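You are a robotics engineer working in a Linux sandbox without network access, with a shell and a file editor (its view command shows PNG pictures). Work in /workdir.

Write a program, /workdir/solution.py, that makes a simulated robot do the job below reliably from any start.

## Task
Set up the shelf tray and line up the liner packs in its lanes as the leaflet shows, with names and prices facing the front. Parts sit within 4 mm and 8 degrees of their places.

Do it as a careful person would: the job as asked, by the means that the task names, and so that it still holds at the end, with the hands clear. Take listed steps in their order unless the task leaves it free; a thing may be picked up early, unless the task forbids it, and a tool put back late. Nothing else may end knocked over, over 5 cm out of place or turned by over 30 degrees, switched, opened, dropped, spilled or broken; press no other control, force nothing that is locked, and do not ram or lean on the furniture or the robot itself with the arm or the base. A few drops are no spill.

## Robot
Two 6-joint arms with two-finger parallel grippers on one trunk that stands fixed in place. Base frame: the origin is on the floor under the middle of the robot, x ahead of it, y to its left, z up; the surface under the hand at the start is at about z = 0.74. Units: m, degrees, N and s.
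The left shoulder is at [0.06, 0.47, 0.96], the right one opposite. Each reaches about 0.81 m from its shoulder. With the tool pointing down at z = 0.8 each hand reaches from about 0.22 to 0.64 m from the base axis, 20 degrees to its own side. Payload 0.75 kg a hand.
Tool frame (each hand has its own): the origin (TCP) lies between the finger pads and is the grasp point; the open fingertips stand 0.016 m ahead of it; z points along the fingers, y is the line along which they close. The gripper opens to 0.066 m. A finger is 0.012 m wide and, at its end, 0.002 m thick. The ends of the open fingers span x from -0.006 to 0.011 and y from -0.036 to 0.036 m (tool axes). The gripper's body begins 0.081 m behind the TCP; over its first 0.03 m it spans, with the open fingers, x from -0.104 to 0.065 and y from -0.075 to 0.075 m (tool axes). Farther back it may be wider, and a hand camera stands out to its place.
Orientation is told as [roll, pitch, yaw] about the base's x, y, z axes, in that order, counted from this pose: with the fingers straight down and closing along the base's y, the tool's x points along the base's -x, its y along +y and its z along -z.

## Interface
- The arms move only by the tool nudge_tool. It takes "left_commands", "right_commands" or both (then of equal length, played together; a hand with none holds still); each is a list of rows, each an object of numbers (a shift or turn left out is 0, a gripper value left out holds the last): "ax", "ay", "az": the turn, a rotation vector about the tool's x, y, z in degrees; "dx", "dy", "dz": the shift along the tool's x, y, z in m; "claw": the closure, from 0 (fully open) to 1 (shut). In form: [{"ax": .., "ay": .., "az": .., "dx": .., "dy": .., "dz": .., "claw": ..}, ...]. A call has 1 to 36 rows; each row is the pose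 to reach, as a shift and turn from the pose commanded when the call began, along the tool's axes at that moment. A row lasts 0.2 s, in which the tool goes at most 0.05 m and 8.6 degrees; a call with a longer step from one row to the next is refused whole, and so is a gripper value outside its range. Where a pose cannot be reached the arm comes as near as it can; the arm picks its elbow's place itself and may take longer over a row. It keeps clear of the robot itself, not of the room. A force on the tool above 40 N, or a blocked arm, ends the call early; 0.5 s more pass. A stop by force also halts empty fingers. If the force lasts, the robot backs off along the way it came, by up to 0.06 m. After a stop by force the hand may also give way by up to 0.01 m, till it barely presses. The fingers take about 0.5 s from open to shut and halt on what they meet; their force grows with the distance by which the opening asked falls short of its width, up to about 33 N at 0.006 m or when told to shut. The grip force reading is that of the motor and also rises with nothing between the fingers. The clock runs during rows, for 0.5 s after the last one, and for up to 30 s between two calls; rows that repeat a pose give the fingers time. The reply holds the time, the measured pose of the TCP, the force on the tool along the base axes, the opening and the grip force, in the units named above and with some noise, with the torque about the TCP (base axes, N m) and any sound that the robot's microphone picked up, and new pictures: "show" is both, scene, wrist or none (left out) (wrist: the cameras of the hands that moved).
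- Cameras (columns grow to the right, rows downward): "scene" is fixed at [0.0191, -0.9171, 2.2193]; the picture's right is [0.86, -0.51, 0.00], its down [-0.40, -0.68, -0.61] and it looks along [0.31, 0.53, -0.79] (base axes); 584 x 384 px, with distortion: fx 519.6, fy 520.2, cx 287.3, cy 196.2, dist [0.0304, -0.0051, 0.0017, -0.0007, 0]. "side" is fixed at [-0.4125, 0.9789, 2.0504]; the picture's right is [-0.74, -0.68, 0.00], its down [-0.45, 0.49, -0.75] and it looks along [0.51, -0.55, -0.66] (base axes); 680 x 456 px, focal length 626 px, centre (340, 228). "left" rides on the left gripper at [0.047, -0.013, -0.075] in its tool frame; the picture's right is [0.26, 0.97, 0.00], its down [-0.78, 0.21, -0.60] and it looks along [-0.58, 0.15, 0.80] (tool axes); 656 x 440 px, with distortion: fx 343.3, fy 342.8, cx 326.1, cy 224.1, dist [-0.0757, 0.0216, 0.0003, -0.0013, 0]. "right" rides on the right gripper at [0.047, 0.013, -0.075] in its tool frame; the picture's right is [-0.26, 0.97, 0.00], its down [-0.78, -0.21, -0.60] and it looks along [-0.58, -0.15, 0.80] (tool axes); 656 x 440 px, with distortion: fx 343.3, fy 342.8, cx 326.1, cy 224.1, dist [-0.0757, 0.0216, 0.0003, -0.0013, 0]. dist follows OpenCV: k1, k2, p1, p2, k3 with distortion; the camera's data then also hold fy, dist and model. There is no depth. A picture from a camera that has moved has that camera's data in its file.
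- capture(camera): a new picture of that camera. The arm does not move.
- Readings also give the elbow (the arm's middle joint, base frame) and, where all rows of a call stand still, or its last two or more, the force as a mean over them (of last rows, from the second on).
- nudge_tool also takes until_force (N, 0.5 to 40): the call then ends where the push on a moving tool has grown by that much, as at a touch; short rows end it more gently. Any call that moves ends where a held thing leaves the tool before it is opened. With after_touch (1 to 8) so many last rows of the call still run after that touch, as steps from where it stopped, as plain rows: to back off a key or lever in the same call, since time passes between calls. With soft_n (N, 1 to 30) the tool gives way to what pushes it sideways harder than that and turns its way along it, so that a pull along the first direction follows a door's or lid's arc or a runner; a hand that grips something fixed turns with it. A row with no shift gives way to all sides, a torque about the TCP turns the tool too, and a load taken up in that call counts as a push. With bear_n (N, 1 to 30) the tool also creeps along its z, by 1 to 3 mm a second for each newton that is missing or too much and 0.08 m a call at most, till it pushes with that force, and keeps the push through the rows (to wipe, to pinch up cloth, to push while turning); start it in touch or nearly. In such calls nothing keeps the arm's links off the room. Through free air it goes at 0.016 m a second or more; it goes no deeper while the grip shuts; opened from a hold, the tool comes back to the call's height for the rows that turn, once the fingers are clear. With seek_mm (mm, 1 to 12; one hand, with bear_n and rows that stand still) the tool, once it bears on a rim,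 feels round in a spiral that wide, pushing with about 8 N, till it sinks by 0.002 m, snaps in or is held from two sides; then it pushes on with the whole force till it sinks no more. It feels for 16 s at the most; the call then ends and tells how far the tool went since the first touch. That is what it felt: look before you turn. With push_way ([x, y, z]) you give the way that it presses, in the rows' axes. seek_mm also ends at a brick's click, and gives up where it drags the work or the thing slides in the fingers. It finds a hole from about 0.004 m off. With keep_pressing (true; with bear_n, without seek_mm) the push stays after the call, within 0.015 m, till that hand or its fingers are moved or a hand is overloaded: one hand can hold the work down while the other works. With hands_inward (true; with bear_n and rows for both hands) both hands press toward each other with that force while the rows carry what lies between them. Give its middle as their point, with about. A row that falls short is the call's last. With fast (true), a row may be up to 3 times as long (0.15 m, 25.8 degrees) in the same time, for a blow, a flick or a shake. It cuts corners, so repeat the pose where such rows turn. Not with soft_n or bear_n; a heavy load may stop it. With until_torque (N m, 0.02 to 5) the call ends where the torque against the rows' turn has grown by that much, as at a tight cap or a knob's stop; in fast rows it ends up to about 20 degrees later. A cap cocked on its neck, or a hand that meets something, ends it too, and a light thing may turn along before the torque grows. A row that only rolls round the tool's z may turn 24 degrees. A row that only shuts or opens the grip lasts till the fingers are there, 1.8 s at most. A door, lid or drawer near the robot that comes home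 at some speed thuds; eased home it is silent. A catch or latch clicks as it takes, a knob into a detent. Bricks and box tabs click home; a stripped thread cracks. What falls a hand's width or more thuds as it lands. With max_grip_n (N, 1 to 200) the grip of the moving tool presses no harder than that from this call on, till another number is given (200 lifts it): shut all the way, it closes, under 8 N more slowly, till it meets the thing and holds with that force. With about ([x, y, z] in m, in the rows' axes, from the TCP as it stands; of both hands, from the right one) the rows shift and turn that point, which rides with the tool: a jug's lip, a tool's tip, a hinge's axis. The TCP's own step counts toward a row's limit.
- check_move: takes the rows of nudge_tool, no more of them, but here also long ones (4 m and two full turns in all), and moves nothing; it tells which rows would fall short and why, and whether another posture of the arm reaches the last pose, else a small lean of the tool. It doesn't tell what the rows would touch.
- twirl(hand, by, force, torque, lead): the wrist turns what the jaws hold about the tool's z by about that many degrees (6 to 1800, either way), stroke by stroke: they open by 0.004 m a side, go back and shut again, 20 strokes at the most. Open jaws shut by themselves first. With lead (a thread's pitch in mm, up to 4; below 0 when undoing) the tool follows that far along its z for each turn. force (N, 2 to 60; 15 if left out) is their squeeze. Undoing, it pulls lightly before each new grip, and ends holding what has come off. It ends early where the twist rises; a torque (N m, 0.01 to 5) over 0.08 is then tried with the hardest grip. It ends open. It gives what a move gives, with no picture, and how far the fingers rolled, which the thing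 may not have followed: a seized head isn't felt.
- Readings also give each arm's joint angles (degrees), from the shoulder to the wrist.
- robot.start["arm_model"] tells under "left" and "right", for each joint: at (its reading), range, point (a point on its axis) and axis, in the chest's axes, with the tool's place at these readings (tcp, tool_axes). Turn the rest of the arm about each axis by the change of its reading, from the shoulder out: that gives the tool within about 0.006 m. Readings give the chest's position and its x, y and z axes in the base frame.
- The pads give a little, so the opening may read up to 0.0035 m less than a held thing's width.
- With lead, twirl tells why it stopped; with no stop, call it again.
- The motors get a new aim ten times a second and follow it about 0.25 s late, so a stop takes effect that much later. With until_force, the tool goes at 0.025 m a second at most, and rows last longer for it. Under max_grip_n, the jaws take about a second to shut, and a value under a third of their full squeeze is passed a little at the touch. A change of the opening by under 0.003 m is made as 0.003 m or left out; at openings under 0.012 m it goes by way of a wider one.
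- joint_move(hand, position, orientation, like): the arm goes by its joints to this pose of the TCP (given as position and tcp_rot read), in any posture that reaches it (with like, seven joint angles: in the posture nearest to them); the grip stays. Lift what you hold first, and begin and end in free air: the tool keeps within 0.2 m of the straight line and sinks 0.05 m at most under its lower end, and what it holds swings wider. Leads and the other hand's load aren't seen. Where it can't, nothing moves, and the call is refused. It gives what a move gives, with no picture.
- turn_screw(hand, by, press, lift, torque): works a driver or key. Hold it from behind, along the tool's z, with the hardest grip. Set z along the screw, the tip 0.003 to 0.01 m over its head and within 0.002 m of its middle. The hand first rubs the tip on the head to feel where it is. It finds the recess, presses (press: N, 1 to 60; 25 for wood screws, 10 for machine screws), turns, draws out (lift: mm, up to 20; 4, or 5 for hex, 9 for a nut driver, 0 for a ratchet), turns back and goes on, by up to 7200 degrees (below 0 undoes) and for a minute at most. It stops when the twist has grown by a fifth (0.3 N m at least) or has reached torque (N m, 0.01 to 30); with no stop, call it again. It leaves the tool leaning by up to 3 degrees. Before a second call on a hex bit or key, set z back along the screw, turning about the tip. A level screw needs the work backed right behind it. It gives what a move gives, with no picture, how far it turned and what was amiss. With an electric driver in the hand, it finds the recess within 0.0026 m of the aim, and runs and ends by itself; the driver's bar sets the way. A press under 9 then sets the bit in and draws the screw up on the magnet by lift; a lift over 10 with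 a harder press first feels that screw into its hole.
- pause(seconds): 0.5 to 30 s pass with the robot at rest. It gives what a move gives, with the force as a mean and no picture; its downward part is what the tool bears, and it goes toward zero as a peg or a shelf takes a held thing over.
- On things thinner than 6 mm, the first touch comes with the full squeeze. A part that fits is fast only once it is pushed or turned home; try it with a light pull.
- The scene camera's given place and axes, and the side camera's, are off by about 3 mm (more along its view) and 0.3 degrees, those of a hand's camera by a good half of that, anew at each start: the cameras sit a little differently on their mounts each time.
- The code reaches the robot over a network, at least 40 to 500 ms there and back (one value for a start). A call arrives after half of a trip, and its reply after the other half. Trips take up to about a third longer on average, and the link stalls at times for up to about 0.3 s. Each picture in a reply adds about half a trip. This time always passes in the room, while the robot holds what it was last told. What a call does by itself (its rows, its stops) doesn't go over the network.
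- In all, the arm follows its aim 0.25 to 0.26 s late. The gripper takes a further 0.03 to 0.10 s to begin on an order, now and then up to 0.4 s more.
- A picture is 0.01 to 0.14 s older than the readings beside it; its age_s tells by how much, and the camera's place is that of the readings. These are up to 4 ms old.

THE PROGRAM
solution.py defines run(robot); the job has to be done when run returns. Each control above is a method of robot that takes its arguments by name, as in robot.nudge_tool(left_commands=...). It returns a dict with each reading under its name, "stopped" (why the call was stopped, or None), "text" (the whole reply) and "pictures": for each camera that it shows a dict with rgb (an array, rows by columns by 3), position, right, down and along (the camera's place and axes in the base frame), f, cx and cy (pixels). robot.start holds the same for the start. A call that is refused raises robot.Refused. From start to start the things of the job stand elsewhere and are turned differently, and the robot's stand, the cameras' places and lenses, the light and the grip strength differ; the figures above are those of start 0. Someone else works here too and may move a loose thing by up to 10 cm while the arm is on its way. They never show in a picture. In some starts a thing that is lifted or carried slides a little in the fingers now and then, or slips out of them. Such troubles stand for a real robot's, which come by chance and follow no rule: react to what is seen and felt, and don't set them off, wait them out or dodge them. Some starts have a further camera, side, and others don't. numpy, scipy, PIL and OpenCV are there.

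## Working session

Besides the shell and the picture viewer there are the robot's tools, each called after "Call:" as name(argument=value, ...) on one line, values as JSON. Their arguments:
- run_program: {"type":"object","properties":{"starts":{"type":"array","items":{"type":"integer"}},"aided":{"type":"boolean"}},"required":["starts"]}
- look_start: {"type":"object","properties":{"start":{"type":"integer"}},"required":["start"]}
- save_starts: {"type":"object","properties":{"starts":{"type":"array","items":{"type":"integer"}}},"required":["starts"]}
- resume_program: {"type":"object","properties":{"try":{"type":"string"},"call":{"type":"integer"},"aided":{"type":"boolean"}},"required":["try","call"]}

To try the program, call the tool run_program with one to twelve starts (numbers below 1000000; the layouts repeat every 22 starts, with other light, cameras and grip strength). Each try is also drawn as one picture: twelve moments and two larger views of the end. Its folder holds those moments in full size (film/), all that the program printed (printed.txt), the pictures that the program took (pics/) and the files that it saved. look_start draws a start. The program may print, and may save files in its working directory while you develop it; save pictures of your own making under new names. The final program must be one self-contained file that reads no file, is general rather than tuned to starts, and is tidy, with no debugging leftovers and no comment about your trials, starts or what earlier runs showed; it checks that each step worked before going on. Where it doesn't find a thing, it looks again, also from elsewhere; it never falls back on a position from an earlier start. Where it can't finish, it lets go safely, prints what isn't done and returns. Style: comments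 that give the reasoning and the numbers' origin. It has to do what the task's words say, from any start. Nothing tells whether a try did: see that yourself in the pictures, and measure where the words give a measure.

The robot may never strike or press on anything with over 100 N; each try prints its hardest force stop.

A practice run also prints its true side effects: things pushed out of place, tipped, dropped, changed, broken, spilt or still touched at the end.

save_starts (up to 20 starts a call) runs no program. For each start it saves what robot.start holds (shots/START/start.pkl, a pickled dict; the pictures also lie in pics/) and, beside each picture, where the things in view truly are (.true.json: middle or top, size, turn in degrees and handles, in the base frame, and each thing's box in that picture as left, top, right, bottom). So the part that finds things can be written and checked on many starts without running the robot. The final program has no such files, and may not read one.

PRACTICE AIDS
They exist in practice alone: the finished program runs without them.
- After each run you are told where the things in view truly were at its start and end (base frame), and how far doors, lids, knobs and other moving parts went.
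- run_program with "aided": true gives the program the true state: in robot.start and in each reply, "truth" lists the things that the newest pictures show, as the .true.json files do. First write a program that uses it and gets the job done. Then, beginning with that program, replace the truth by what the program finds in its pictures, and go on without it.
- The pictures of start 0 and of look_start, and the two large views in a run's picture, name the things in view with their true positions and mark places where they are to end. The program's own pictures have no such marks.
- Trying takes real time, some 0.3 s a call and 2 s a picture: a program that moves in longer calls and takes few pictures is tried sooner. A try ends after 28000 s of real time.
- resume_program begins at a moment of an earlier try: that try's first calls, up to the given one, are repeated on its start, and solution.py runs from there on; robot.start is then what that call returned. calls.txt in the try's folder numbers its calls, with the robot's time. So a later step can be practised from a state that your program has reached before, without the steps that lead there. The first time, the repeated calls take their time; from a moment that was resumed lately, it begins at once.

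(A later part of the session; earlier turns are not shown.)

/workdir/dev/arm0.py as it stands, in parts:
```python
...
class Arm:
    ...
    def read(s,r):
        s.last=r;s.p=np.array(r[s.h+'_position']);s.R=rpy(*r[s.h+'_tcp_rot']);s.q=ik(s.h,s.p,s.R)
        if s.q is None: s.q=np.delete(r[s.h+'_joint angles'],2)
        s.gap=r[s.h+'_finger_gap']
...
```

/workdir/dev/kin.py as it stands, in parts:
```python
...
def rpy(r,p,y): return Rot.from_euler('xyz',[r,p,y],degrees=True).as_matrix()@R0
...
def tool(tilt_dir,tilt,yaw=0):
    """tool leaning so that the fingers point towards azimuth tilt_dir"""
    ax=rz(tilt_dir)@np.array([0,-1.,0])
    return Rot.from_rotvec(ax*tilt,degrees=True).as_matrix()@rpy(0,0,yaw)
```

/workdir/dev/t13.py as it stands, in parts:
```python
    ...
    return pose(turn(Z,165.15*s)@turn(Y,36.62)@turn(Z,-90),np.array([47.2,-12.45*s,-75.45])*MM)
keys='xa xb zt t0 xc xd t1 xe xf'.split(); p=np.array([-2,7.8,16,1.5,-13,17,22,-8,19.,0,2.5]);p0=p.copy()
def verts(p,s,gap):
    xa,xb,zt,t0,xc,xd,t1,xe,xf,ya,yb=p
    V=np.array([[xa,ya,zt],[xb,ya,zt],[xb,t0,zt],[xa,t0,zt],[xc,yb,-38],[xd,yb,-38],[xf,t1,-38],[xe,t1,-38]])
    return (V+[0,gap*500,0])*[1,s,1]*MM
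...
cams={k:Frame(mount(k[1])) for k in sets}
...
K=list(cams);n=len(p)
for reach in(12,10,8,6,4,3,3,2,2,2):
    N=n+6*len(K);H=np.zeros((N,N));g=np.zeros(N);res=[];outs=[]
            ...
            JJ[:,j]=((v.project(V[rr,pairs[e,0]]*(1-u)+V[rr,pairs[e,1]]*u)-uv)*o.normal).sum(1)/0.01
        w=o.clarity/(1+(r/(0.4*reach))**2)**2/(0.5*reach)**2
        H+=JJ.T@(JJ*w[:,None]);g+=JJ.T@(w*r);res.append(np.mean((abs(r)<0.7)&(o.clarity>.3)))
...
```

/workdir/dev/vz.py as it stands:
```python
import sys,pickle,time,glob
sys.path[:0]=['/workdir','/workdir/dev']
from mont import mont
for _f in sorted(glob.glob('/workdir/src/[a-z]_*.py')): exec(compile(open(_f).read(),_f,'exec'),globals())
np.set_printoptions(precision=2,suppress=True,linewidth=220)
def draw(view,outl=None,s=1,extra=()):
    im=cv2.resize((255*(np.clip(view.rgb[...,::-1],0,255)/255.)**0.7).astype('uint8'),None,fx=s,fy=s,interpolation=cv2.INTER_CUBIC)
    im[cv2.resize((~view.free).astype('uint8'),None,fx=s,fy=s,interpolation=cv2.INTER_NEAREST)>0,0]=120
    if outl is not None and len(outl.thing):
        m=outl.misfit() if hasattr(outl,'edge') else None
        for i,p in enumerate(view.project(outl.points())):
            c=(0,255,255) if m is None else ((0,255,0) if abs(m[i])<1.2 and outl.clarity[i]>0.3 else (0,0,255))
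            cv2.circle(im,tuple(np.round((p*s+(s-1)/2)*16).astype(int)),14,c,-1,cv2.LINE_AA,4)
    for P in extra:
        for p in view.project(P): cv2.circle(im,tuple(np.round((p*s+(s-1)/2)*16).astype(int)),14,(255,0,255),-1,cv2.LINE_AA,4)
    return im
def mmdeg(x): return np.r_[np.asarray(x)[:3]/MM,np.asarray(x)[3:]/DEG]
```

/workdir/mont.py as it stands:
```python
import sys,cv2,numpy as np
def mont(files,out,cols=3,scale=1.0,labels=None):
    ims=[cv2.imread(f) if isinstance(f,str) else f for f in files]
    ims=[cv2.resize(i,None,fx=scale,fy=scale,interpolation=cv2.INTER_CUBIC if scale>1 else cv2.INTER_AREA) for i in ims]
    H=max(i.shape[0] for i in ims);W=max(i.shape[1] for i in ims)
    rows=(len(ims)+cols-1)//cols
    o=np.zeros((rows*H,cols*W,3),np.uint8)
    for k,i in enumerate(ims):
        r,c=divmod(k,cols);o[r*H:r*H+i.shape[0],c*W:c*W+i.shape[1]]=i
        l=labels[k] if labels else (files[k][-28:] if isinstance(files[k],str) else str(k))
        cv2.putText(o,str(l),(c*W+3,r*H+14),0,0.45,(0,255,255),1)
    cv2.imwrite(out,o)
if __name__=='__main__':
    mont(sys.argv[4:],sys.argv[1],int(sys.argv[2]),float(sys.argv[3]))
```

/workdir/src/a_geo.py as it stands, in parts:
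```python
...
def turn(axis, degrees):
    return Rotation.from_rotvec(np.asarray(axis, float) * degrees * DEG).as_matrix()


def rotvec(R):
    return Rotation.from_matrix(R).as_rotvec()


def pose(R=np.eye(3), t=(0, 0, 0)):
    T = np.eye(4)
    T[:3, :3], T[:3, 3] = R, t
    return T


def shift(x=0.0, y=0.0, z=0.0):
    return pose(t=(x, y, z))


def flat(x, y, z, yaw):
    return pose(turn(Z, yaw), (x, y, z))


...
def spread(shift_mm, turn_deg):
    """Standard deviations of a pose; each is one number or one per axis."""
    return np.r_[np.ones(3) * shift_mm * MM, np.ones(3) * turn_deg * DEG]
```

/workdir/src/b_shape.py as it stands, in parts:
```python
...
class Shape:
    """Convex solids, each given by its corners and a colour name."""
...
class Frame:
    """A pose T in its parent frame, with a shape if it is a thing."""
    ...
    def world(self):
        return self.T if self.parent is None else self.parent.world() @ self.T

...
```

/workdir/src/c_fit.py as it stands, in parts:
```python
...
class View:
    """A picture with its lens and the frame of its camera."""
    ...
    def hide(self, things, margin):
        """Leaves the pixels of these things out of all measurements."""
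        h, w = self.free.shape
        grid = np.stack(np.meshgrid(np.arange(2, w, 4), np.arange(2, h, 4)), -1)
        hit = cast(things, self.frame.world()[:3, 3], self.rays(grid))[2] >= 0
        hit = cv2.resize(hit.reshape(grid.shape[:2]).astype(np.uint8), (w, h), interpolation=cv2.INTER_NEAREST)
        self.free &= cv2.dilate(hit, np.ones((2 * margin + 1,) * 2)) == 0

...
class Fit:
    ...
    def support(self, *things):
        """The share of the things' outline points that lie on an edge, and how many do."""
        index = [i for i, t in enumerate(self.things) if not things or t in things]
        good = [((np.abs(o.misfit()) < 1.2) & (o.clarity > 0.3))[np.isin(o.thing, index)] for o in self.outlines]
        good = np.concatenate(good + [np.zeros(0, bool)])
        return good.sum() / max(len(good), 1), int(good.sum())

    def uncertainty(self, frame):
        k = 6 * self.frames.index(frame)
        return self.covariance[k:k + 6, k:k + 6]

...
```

View /workdir/v/m.png

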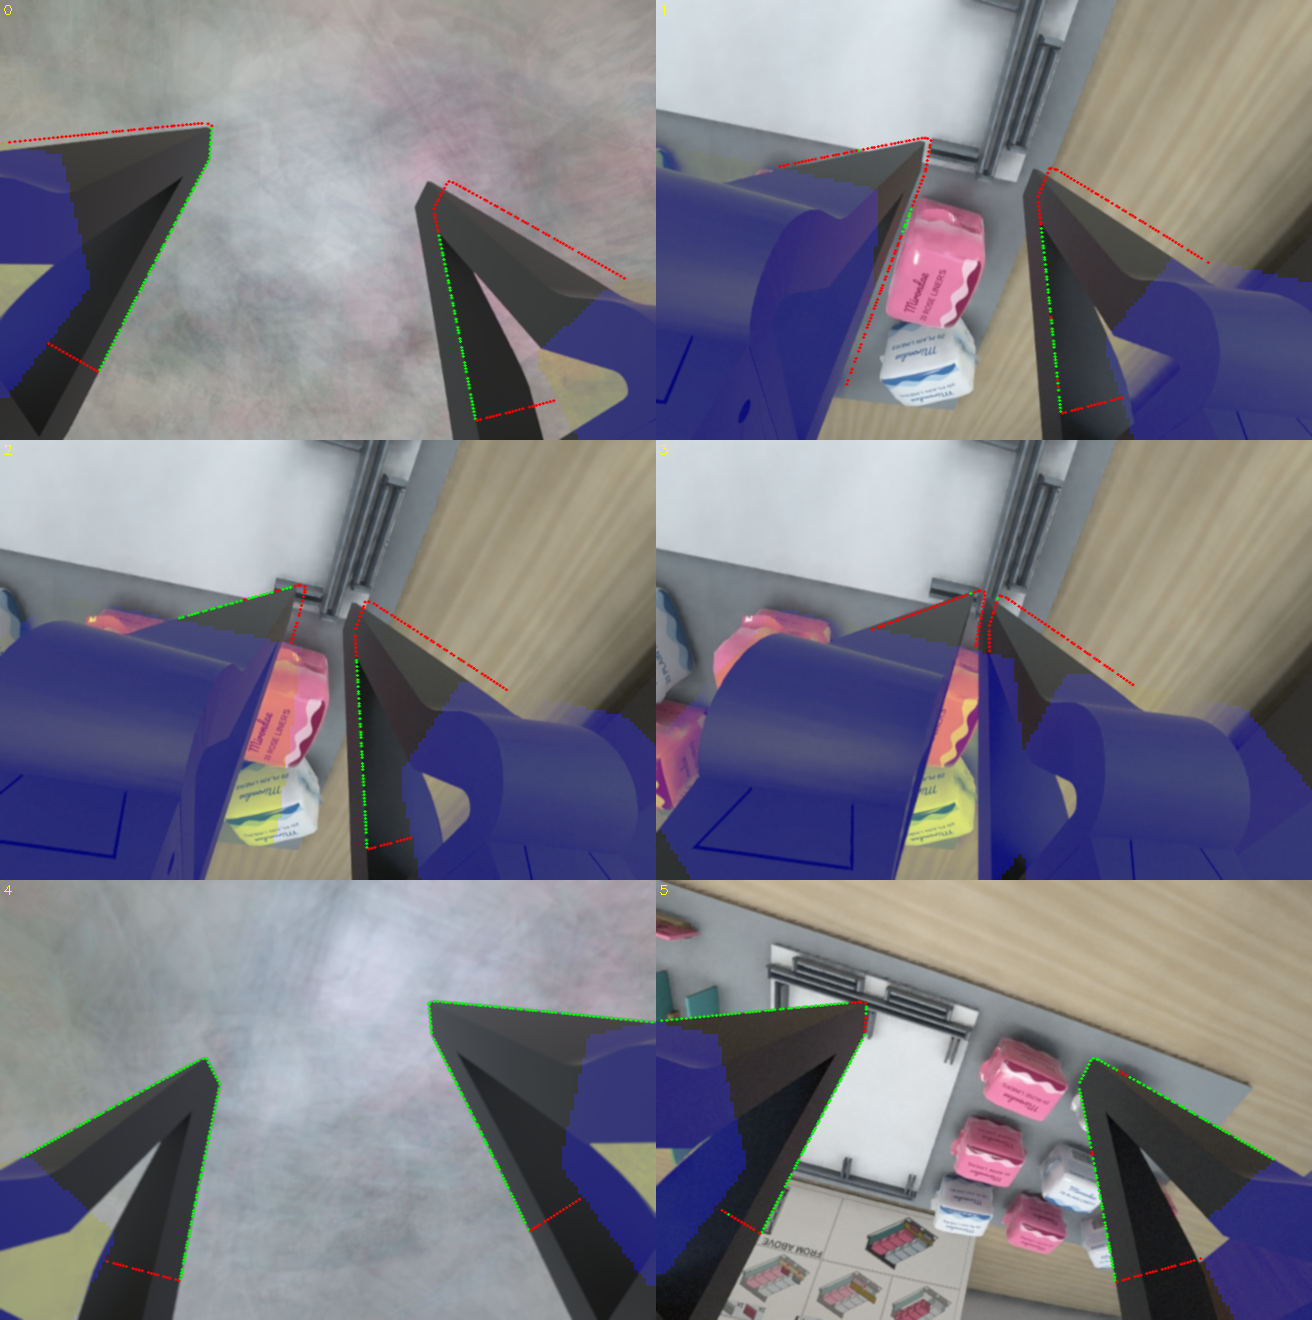

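```bash
cd /workdir; python3 - <<'E'
s=open('dev/t13.py').read()
s=s.replace("p=np.array([-2,7.8,16,1.5,-13,17,22,-8,19.,0,2.5])","p=np.array([-1.5,8.4,15.5,1.8,-19.5,17,24.5,-10,19.3,0,4.8])")
s=s.replace("for reach in(12,10,8,6,4,3,3,2,2,2):","""for k in K:
    v,gap=[(v,g) for kk,v,g in views if kk==k][0];F=[Frame(np.eye(4),None,Shape([(verts(p,s,gap),'robot')])) for s in(-1,1)]
    Fit([v],F,F+[back],{cams[k]:spread(1.3,0.12)},search=True)
for reach in(5,4,4,3,3,3,2,2,2,2):""")
s=s.replace("w=o.clarity/","w=(o.local[:,2]>-0.037)*o.clarity/")
open('dev/t13.py','w').write(s)
E
python3 dev/t13.py
```

```text
5 [ -1.54   8.39  16.     1.77 -20.62  16.13  25.27 -10.    19.17  -0.02   5.15] 0.8202617724480843
4 [ -1.57   8.38  16.04   1.78 -20.74  15.72  25.38 -10.    19.14   0.     5.21] 0.8336775931746745
4 [ -1.58   8.37  16.05   1.79 -20.76  15.6   25.39 -10.    19.13   0.     5.22] 0.8370831659300924
3 [ -1.57   8.38  16.04   1.8  -20.76  15.26  25.42 -10.    19.13   0.     5.22] 0.8386720437851074
3 [ -1.57   8.37  16.03   1.81 -20.76  15.32  25.42 -10.    19.13  -0.     5.22] 0.8403625601183871
3 [ -1.57   8.37  16.03   1.81 -20.76  15.34  25.42 -10.    19.13  -0.     5.22] 0.8367852513322771
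2 [ -1.55   8.38  16.01   1.82 -20.76  15.22  25.42 -10.    19.13  -0.01   5.22] 0.8402885682574917
2 [ -1.55   8.38  16.     1.83 -20.75  15.31  25.42 -10.    19.13  -0.01   5.22] 0.8403625601183871
2 [ -1.55   8.37  16.     1.84 -20.75  15.34  25.42 -10.    19.13  -0.01   5.21] 0.8422493525712171
2 [ -1.55   8.38  16.     1.83 -20.75  15.38  25.41 -10.    19.13  -0.01   5.21] 0.8422493525712171
[0.2  0.2  0.21 0.09 0.22 2.73 0.18 3.   0.2  0.03 0.05] [0.85 0.81 0.86 0.86 0.76 0.88 0.86 0.8  0.85 0.81 0.87 0.69 0.81 0.7  0.85 0.86 0.82 0.87 0.9  0.87 0.79 0.87 0.67 0.84 0.67 0.86 0.83 0.85 0.83 0.86 0.7  0.86 0.82 0.87 0.73 0.86 0.78 0.86 0.85 0.82 0.8  0.85 0.72
 0.87 0.77 0.82 0.69 0.87 0.82 0.85]
[[ 3.44  1.84 -1.53  0.11 -0.01 -0.  ]
 [-0.35  2.17  1.3   0.04 -0.02  0.01]
 [ 0.41  1.08  1.79  0.03  0.05  0.21]
 [-1.76 -0.07 -0.27  0.1   0.09 -0.02]
 [ 0.93  1.22 -0.66 -0.07  0.12 -0.09]
 [-0.61 -0.42 -1.28 -0.15  0.02  0.1 ]
 [ 0.    0.56 -0.52  0.03  0.12  0.1 ]
 [-1.69  1.46  2.58  0.03  0.13 -0.08]
 [ 0.27  1.04  0.54 -0.13  0.1  -0.  ]
 [ 0.32 -0.47 -1.38  0.05  0.08 -0.08]
 [-0.59  0.75  2.51 -0.04  0.06  0.  ]
 [-0.22 -1.45  2.03 -0.    0.    0.09]] [0.36 0.12 0.15 0.02 0.05 0.03] [-0.34 -0.47 -0.16 -0.03  0.    0.  ] [1.4  1.09 1.7  0.07 0.08 0.08]
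```

View /workdir/v/m.png

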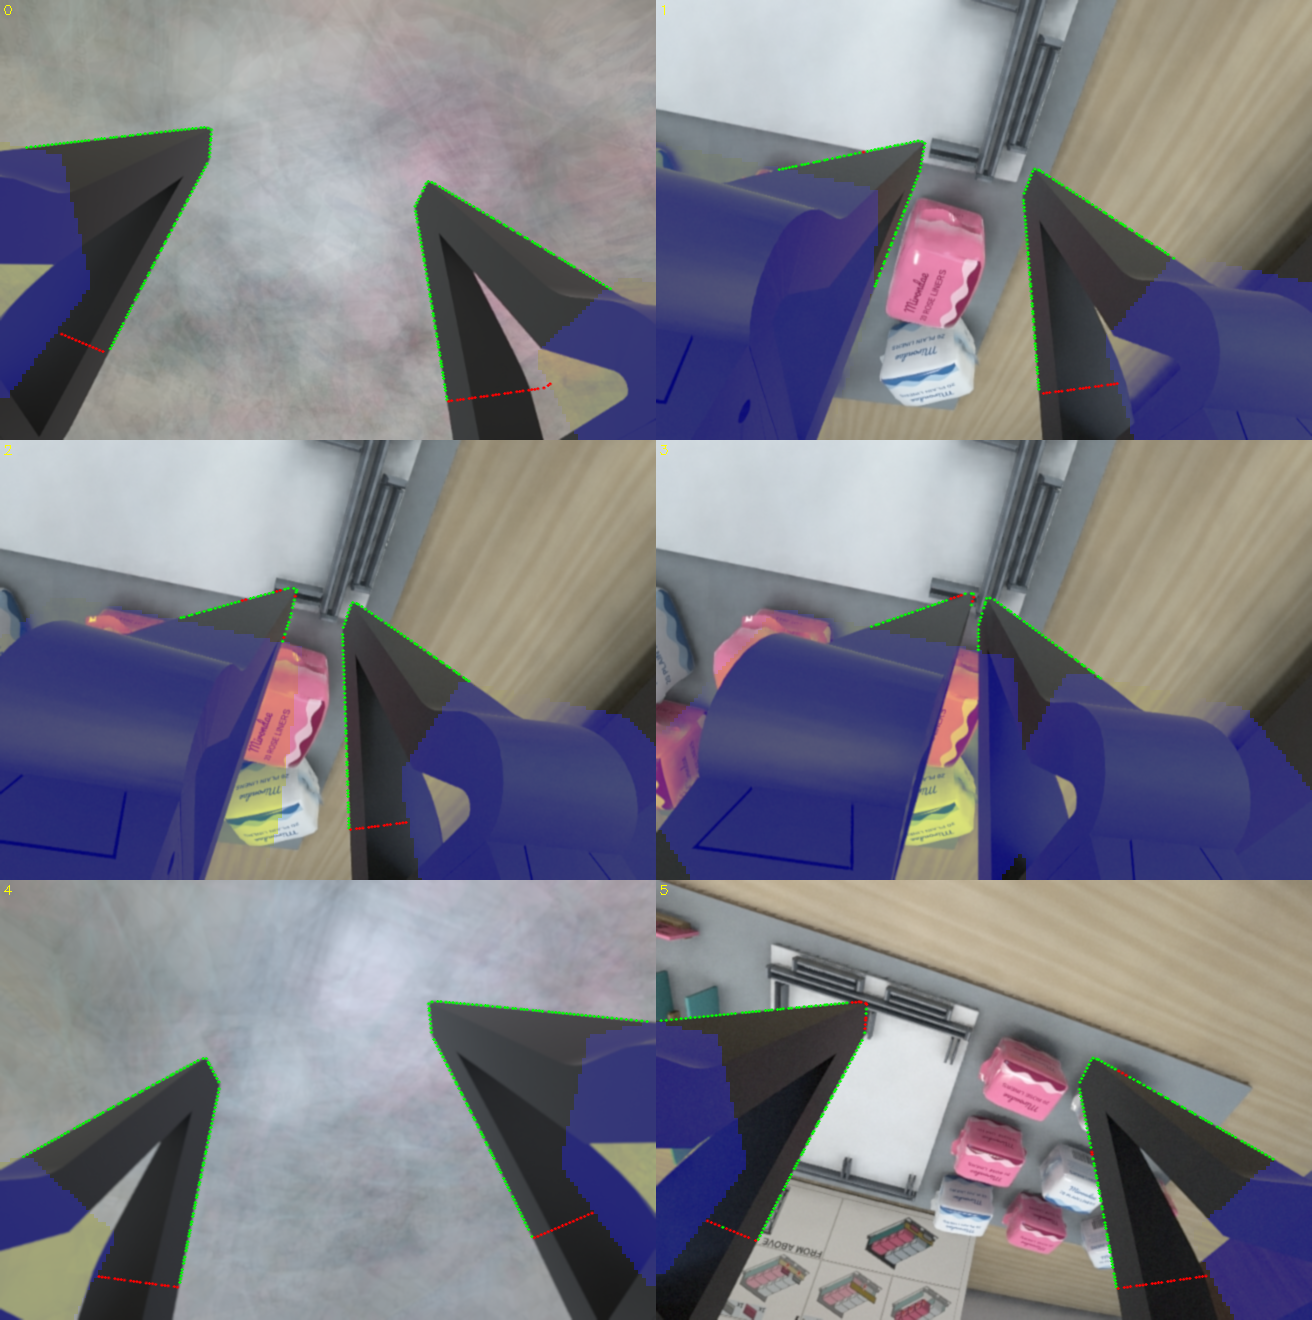

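```bash
cd /workdir; cat > src/d_models.py <<'E'


# ---------------------------------------------------------------- the kit's parts (mm)

def rail(x, y, top, bevel, bevel_height):
    inner = [(a + bevel, b - bevel) for a, b in (sorted(x), sorted(y))]
    return np.r_[box(x, y, (FLOOR, top - bevel_height)), box(*inner, (top,))], "rail"


FLOOR = 5.0                     # the tray's floor above its underside
RAIL_TOP = 18.0
BACK_X, FENCE_X, TICKET_X = 139.2, -121.9, -136.8
LANE = 88.6                     # from divider to divider
DIVIDER_X = (BACK_X + FENCE_X) / 2


def tray_shape():
    solids = [(box((-145.5, 145.5), (-102, 102), (0, FLOOR)), "white")]
    slots = [(BACK_X, 0, 97.6), (FENCE_X, 0, 97.6), (TICKET_X, LANE / 2, 29.4), (TICKET_X, -LANE / 2, 29.4)]
    for x, y, half in slots:
        solids.append((box((x - 4, x + (10 if y else 4)), (y - half, y + half), (FLOOR, FLOOR + 0.5)), "rail"))
        for s in (-1, 1):
            solids.append(rail((x + 2 * s, x + 5.9 * s), (y - half, y + half), RAIL_TOP, 1.9, 4.2))
            solids.append(rail((x - 6, x + 6), (y + half * s, y + (half + 3.9) * s), RAIL_TOP, 1.9, 4.2))
    for y, x, s in itertools.product((-LANE, 0, LANE), (-114.6, 101.7), (-1, 1)):
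        solids.append(rail((x, x + 30.3), (y + 1.8 * s, y + 4.9 * s), 17.1, 1.5, 3.2))
    return Shape(solids)


def plate_shape(length, height, colour):
    """A 3 mm plate along x, with its origin in the middle of its lower edge."""
    return Shape([(box((-length / 2, length / 2), (-1.5, 1.5), (0, height)), colour)])


def finger_shapes(side):
    """The wedge of a finger and its knuckle, from the pad's place (side: +1 or -1 along the tool's y)."""
    wedge = np.r_[box((-1.55, 8.4), (0, 1.8), (16,)),
                  np.array([(-20.75, 5.2, -38), (15.4, 5.2, -38), (19.1, 25.4, -38), (-10, 25.4, -38)]) * MM]
    knuckle = [box((6, 25), (4, 28), (-64, -45)), np.r_[wedge[4:], box((-28, 16), (7, 32), (-81,))]]
    return [Shape([(p * (1, side, 1), "robot") for p in solids]) for solids in ([wedge], knuckle)]


def camera_mount(side):
    """The nominal place of a hand's camera in the tool frame (side: +1 left, -1 right)."""
    return pose(turn(Z, 165.15 * side) @ turn(Y, 36.62) @ turn(Z, -90), np.array([47.2, -12.45 * side, -75.45]) * MM)


MAT_TOP = 0.748
E
cat > dev/t14.py <<'E'
from vz import *
import kin
mounts=pickle.load(open('dev/mounts.pkl','rb'))
def scene(truth,y0=0.05):
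    tray=Frame(shift(0.55,y0,0.748),None,tray_shape())
    mat=Frame(shift(0.55,y0,0.748),None,Shape([(box((-167.6,169.3),(-429,429),(-.1,0)),'mat'),(box((-167.58,169.28),(-428.98,428.98),(-8,-.2)),'rim')]))
    table=Frame(shift(0.55,y0,0.748),None,Shape([(box((-340,400),(-2000,650),(-40,-8)),'table'),(np.r_[box((180,185),(-200,200),(-8,)),box((260,265),(-200,200),(260,))],'leaflet')]))
    P=[Frame(shift(0.588,y0-y,0.748),None,plate_shape(*a)) for y,a in[(0.16,(245,42,'teal')),(0.21,(245,42,'teal')),(0.26,(245,42,'teal')),(0.3135,(192,70,'black')),(0.37,(192,38,'yellow'))]]
    K=[Frame(flat(*t['centre'][:2],0.748,t['yaw']),None,Shape([(box((-42,42),(-28,28),(0,62)),t['name'].split()[0])])) for t in truth if 'pack' in t['name']]
    return tray,mat,table,P,K
if __name__=='__main__':
  out={}
  for st in(0,5):
    L=pickle.load(open(f'runs/007_start{st}/log.pkl','rb'))
    truth={tuple(t['centre']):t for l in L for t in l[3].get('truth',[])}.values()
    tray,mat,table,P,K=scene(truth);S=[tray,mat,table]+P+K
    for H in('left','right'):
        rows=[];ims=[]
        for t,h,qc,r in L:
            if t!='cal' or h!=H or h not in r['pictures']: continue
            T0=pose(kin.rpy(*r[h+'_tcp_rot']),r[h+'_position']);wr=Frame(T0@shift(z=-0.1));tool=Frame(shift(z=0.1),wr)
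            v=View(r['pictures'][h],Frame(mounts[st,h],tool))
            v.hide([Frame(shift(y=s*r[h+'_finger_gap']/2),tool,sh) for s in(-1,1) for sh in finger_shapes(s)],6)
            t0=time.time();f=Fit([v],[tray,mat]+P[:3],S,{wr:spread(6,2.5)},search=True)
            T=tool.world();rows.append((qc,np.delete(r[h+'_joint angles'],2),T0,T,f.uncertainty(wr),f.support()))
            print(st,h,len(rows),np.round(f.support(),2),(T-T0)[:3,3]/MM,rotvec(T[:3,:3]@T0[:3,:3].T)/DEG,mmdeg(np.sqrt(np.diag(f.uncertainty(wr)))),round(time.time()-t0,2)) if st==0 else print(round(f.support()[0],2),end=' ')
            ims.append(draw(v,f.outlines[0]))
        out[st,H]=rows
        mont(ims[:12],f'v/c{st}{H}.png',3,0.66)
  pickle.dump(out,open('dev/cal.pkl','wb'))
E
python3 dev/t14.py
```

```text
0 left 1 [  0.84 587.  ] [3.71 4.23 3.29] [-1.04 -0.41  0.9 ] [0.22 0.36 0.26 0.06 0.05 0.04] 0.27
0 left 2 [  0.82 490.  ] [-2.5   2.12  0.32] [-1.39  1.08 -0.27] [0.26 0.42 0.46 0.09 0.08 0.03] 0.21
0 left 3 [  0.84 556.  ] [-2.7  1.3  0.1] [-1.29  0.84 -0.32] [0.31 0.44 0.44 0.09 0.08 0.03] 0.22
0 left 4 [  0.9 350. ] [-1.36  4.3   0.23] [-0.69 -1.21  0.45] [0.75 0.98 0.31 0.13 0.11 0.1 ] 0.19
0 left 5 [  0.8 499. ] [-2.51 -0.74  1.57] [-1.5   1.43 -0.86] [0.46 0.79 0.43 0.13 0.09 0.04] 0.21
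0 left 6 [  0.77 187.  ] [-0.44  2.    1.11] [-2.13 -0.66  0.16] [1.05 0.53 0.78 0.07 0.18 0.09] 0.18
0 left 7 [  0.83 497.  ] [-1.35  3.03  1.91] [-1.27  0.71 -0.03] [0.33 0.53 0.55 0.09 0.08 0.03] 0.21
0 left 8 [  0.83 477.  ] [-0.76  3.07  1.79] [-1.35  0.66  0.06] [0.28 0.5  0.58 0.09 0.08 0.03] 0.2
0 left 9 [  0.77 362.  ] [4.79 4.76 6.88] [-1.75 -0.45  0.08] [0.29 0.58 0.2  0.09 0.05 0.04] 0.21
0 left 10 [  0.7 404. ] [0.58 0.71 3.67] [-1.84  0.16 -0.66] [0.41 0.34 0.14 0.06 0.07 0.05] 0.2
0 left 11 [  0.71 167.  ] [-2.82  3.96  2.06] [-1.03  0.57 -0.27] [2.65 1.34 1.41 0.25 0.38 0.1 ] 0.19
0 left 12 [  0.8 451. ] [-0.85  3.01  1.71] [-2.14  0.94 -0.63] [0.3  0.36 0.27 0.07 0.06 0.04] 0.21
0 left 13 [  0.78 429.  ] [0.3  3.34 2.38] [-2.07  1.09 -0.73] [0.34 0.47 0.31 0.09 0.07 0.04] 0.21
0 left 14 [  0.8 649. ] [-1.44  0.75 -0.45] [-1.04  1.21 -0.76] [0.26 0.37 0.2  0.07 0.06 0.03] 0.21
0 left 15 [  0.76 594.  ] [-2.98 -1.7   0.63] [-1.05  1.21 -0.83] [0.33 0.53 0.36 0.08 0.07 0.04] 0.2
0 left 16 [  0.72 512.  ] [0.15 3.24 0.66] [-0.87  0.35 -0.3 ] [0.34 0.34 0.19 0.07 0.07 0.05] 0.2
0 left 17 [  0.86 434.  ] [-0.4   2.43  1.64] [-1.66  0.42  0.21] [0.3  0.37 0.73 0.08 0.07 0.03] 0.18
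0 left 18 [  0.84 430.  ] [-0.69  2.49  1.86] [-1.66  0.33  0.23] [0.34 0.39 0.79 0.08 0.07 0.03] 0.19
0 left 19 [  0.8 439. ] [1.09 2.72 4.07] [-1.06 -0.58  0.39] [1.28 0.81 0.2  0.12 0.19 0.07] 0.19
0 left 20 [  0.69 178.  ] [-2.76  4.2  -2.43] [-1.69 -0.32 -0.46] [0.54 1.6  0.56 0.29 0.15 0.08] 0.17
0 left 21 [  0.65 298.  ] [-0.72  2.    3.97] [-1.91  0.2  -1.07] [0.67 1.16 0.23 0.17 0.11 0.08] 0.19
0 left 22 [  0.65 446.  ] [-3.72  1.88  1.1 ] [-1.84  0.14 -1.43] [0.59 0.63 0.38 0.11 0.11 0.05] 0.2
0 left 23 [  0.63 447.  ] [-3.58  0.66  0.27] [-1.29  0.31 -1.35] [0.69 0.81 0.42 0.14 0.12 0.06] 0.2
0 left 24 [  0.62 362.  ] [-1.78  2.06  1.82] [-1.26  1.33 -0.63] [0.3  0.43 0.18 0.09 0.07 0.06] 0.2
0 left 25 [  0.69 422.  ] [5.77 3.54 8.47] [-1.7  -0.66  0.03] [0.62 0.79 0.21 0.11 0.09 0.06] 0.2
0 left 26 [  0.9 325. ] [-2.69  1.81  4.09] [-1.69  0.4  -0.13] [0.31 0.57 0.93 0.08 0.11 0.06] 0.2
0 left 27 [  0.78 196.  ] [ 0.86  5.85 12.42] [-1.71 -0.85 -0.35] [1.63 0.88 1.08 0.15 0.24 0.12] 0.19
0 left 28 [  0.8 207. ] [ 0.99  5.19 11.86] [-1.75 -0.78 -0.35] [1.53 0.86 1.   0.14 0.22 0.12] 0.18
0 right 1 [  0.55 236.  ] [-5.9  10.59  6.85] [-2.33 -2.26  5.26] [1.19 0.54 0.28 0.1  0.21 0.09] 0.19
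0 right 2 [  0.67 415.  ] [-3.45  6.32  1.65] [-0.36 -3.44  4.38] [0.38 0.37 0.35 0.06 0.08 0.05] 0.21
0 right 3 [  0.7 439. ] [-4.33  7.41  1.09] [-0.62 -3.61  4.42] [0.51 0.42 0.42 0.07 0.11 0.06] 0.21
0 right 4 [  0.85 362.  ] [-6.78  5.76  2.56] [-0.19 -5.    3.45] [0.39 0.51 0.63 0.13 0.1  0.07] 0.2
0 right 5 [  0.63 336.  ] [-3.48  9.24  6.7 ] [-1.2  -3.13  4.38] [0.73 0.37 0.23 0.05 0.09 0.06] 0.2
0 right 6 [  0.6 482. ] [-3.83  0.56  4.67] [-1.09 -4.39  3.61] [0.28 0.63 0.17 0.1  0.05 0.05] 0.22
0 right 7 [  0.58 352.  ] [-5.22  8.12  6.89] [-1.07 -2.74  4.92] [0.54 0.46 0.37 0.07 0.11 0.05] 0.19
0 right 8 [  0.58 339.  ] [-5.72  8.89  6.53] [-1.27 -2.98  5.05] [0.59 0.54 0.41 0.08 0.11 0.05] 0.22
0 right 9 [  0.49 309.  ] [-1.08 -1.53 -0.4 ] [-1.4  -4.06  3.16] [0.51 0.42 0.21 0.06 0.09 0.04] 0.22
0 right 10 [  0.74 394.  ] [-3.99  3.43 -2.12] [-0.03 -4.82  3.24] [0.43 0.92 0.36 0.17 0.08 0.07] 0.2
0 right 11 [  0.49 218.  ] [-7.52 12.07  4.3 ] [-2.49 -2.34  5.34] [0.46 0.99 0.53 0.13 0.09 0.09] 0.2
0 right 12 [  0.5 419. ] [-2.39  1.81  3.08] [-1.15 -4.51  2.9 ] [0.41 0.54 0.16 0.08 0.07 0.08] 0.21
0 right 13 [  0.47 353.  ] [-0.04  2.33  6.27] [-0.7  -3.67  2.66] [0.37 0.55 0.22 0.09 0.08 0.06] 0.24
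0 right 14 [  0.77 277.  ] [-6.29  4.87 -3.54] [-0.83 -5.57  2.09] [0.71 0.8  0.69 0.1  0.16 0.08] 0.2
0 right 15 [  0.75 504.  ] [-8.03  7.11  2.82] [-0.96 -4.77  4.17] [0.42 0.54 0.28 0.09 0.07 0.07] 0.22
0 right 16 [  0.54 381.  ] [-4.57  0.08  0.57] [-2.09 -4.4   3.65] [0.36 0.45 0.19 0.08 0.06 0.05] 0.22
0 right 17 [  0.53 456.  ] [1.51 3.18 6.78] [ 0.41 -1.91  4.41] [0.3  0.36 0.21 0.08 0.07 0.03] 0.22
0 right 18 [  0.5 432. ] [1.52 4.96 6.18] [-0.38 -1.81  4.39] [0.26 0.27 0.17 0.06 0.06 0.03] 0.24
0 right 19 [  0.63 388.  ] [-10.25   8.52   4.89] [-1.38 -2.66  5.37] [0.53 0.55 0.24 0.07 0.08 0.04] 0.2
0 right 20 [  0.51 214.  ] [-3.92  9.91  7.44] [-1.89 -2.64  4.86] [2.02 1.02 0.55 0.17 0.28 0.14] 0.19
0 right 21 [  0.55 143.  ] [-3.71  1.25  7.81] [-1.74 -4.12  4.05] [1.71 2.36 0.31 0.35 0.25 0.11] 0.19
0 right 22 [  0.55 356.  ] [-3.23 -1.36  0.19] [-1.85 -4.12  2.88] [0.42 0.6  0.32 0.09 0.08 0.06] 0.21
0 right 23 [  0.53 316.  ] [-3.51 -1.61 -0.18] [-1.83 -4.01  3.05] [0.41 0.52 0.31 0.08 0.08 0.05] 0.2
0 right 24 [  0.64 508.  ] [-2.23  5.27  0.7 ] [-1.34 -4.52  2.96] [0.6  0.85 0.38 0.13 0.11 0.06] 0.23
0 right 25 [  0.49 196.  ] [-0.4   2.04 -6.17] [-1.74 -4.35  2.53] [1.28 1.27 0.41 0.19 0.21 0.14] 0.24
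0 right 26 [  0.65 430.  ] [-6.94  7.66  3.61] [-0.69 -3.51  4.82] [0.35 0.37 0.4  0.07 0.07 0.05] 0.23
0 right 27 [  0.55 266.  ] [-1.04  6.27  7.07] [-1.3  -2.38  4.79] [1.83 0.5  0.41 0.07 0.22 0.09] 0.2
0 right 28 [  0.54 268.  ] [-2.45  6.39  5.01] [-1.21 -2.57  5.01] [1.64 0.43 0.41 0.05 0.19 0.08] 0.2
0.83 0.82 0.81 0.87 0.82 0.74 0.82 0.87 0.73 0.67 0.64 0.79 0.78 0.76 0.75 0.69 0.87 0.88 0.8 0.82 0.64 0.7 0.68 0.77 0.72 0.86 0.6 0.6 0.56 0.69 0.68 0.88 0.77 0.65 0.57 0.66 0.55 0.78 0.47 0.51 0.52 0.76 0.67 0.6 0.58 0.53 0.62 0.61 0.6 0.58 0.55 0.7 0.54 0.78 0.6 0.58 
```

View /workdir/v/c0right.png

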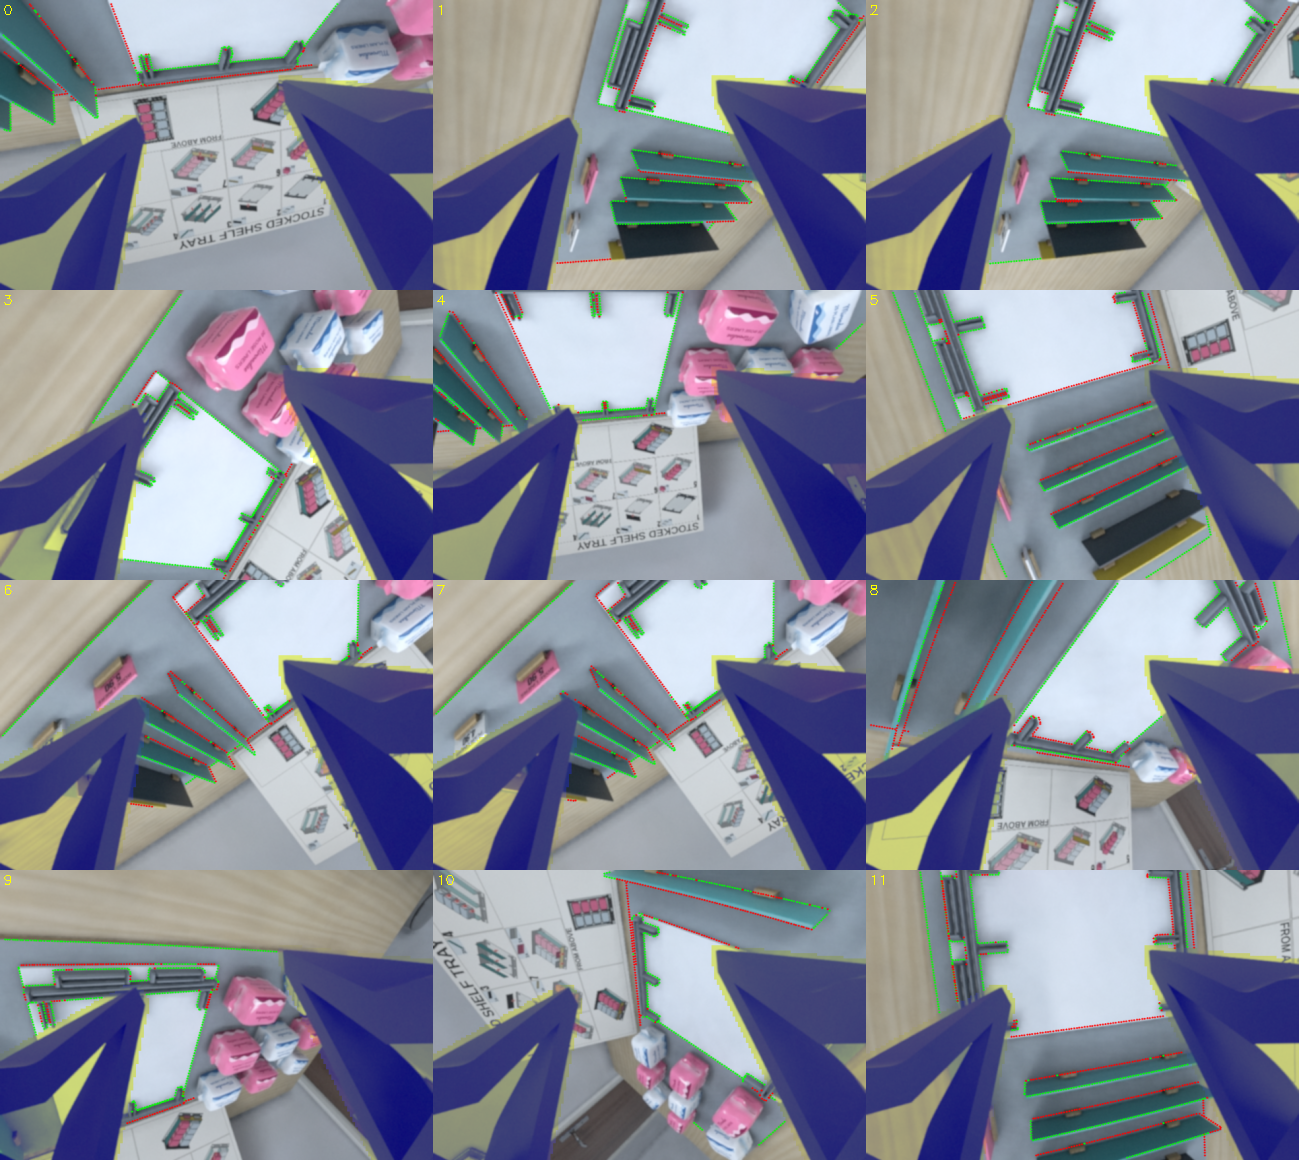

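```bash
cd /workdir; cat > dev/t15.py <<'E'
from t14 import *
C=pickle.load(open('dev/cal.pkl','rb'))
L=pickle.load(open(f'runs/007_start5/log.pkl','rb'))
truth={tuple(t['centre']):t for l in L for t in l[3].get('truth',[])}.values()
tray,mat,table,P,K=scene(truth);S=[tray,mat,table]+P+K
ims=[]
for H,i,bx in(('right',5,(80,20,400,230)),('right',9,(20,80,340,290)),('left',13,(150,0,470,210)),('left',9,(150,0,470,210))):
    r=[r for t,h,qc,r in L if t=='cal' and h==H and h in r['pictures']][i]
    v=View(r['pictures'][H],Frame(C[5,H][i][3]@mounts[5,H]))
    f=Fit([v],[tray,mat],S,{v.frame:spread(3,1)})
    v.rgb=r['pictures'][H]['rgb']
    ims.append(draw(v,f.outlines[0],2)[2*bx[1]:2*bx[3],2*bx[0]:2*bx[2]])
mont(ims,'v/m.png',2,1)
E
python3 dev/t15.py
```

```text
(no output)
```

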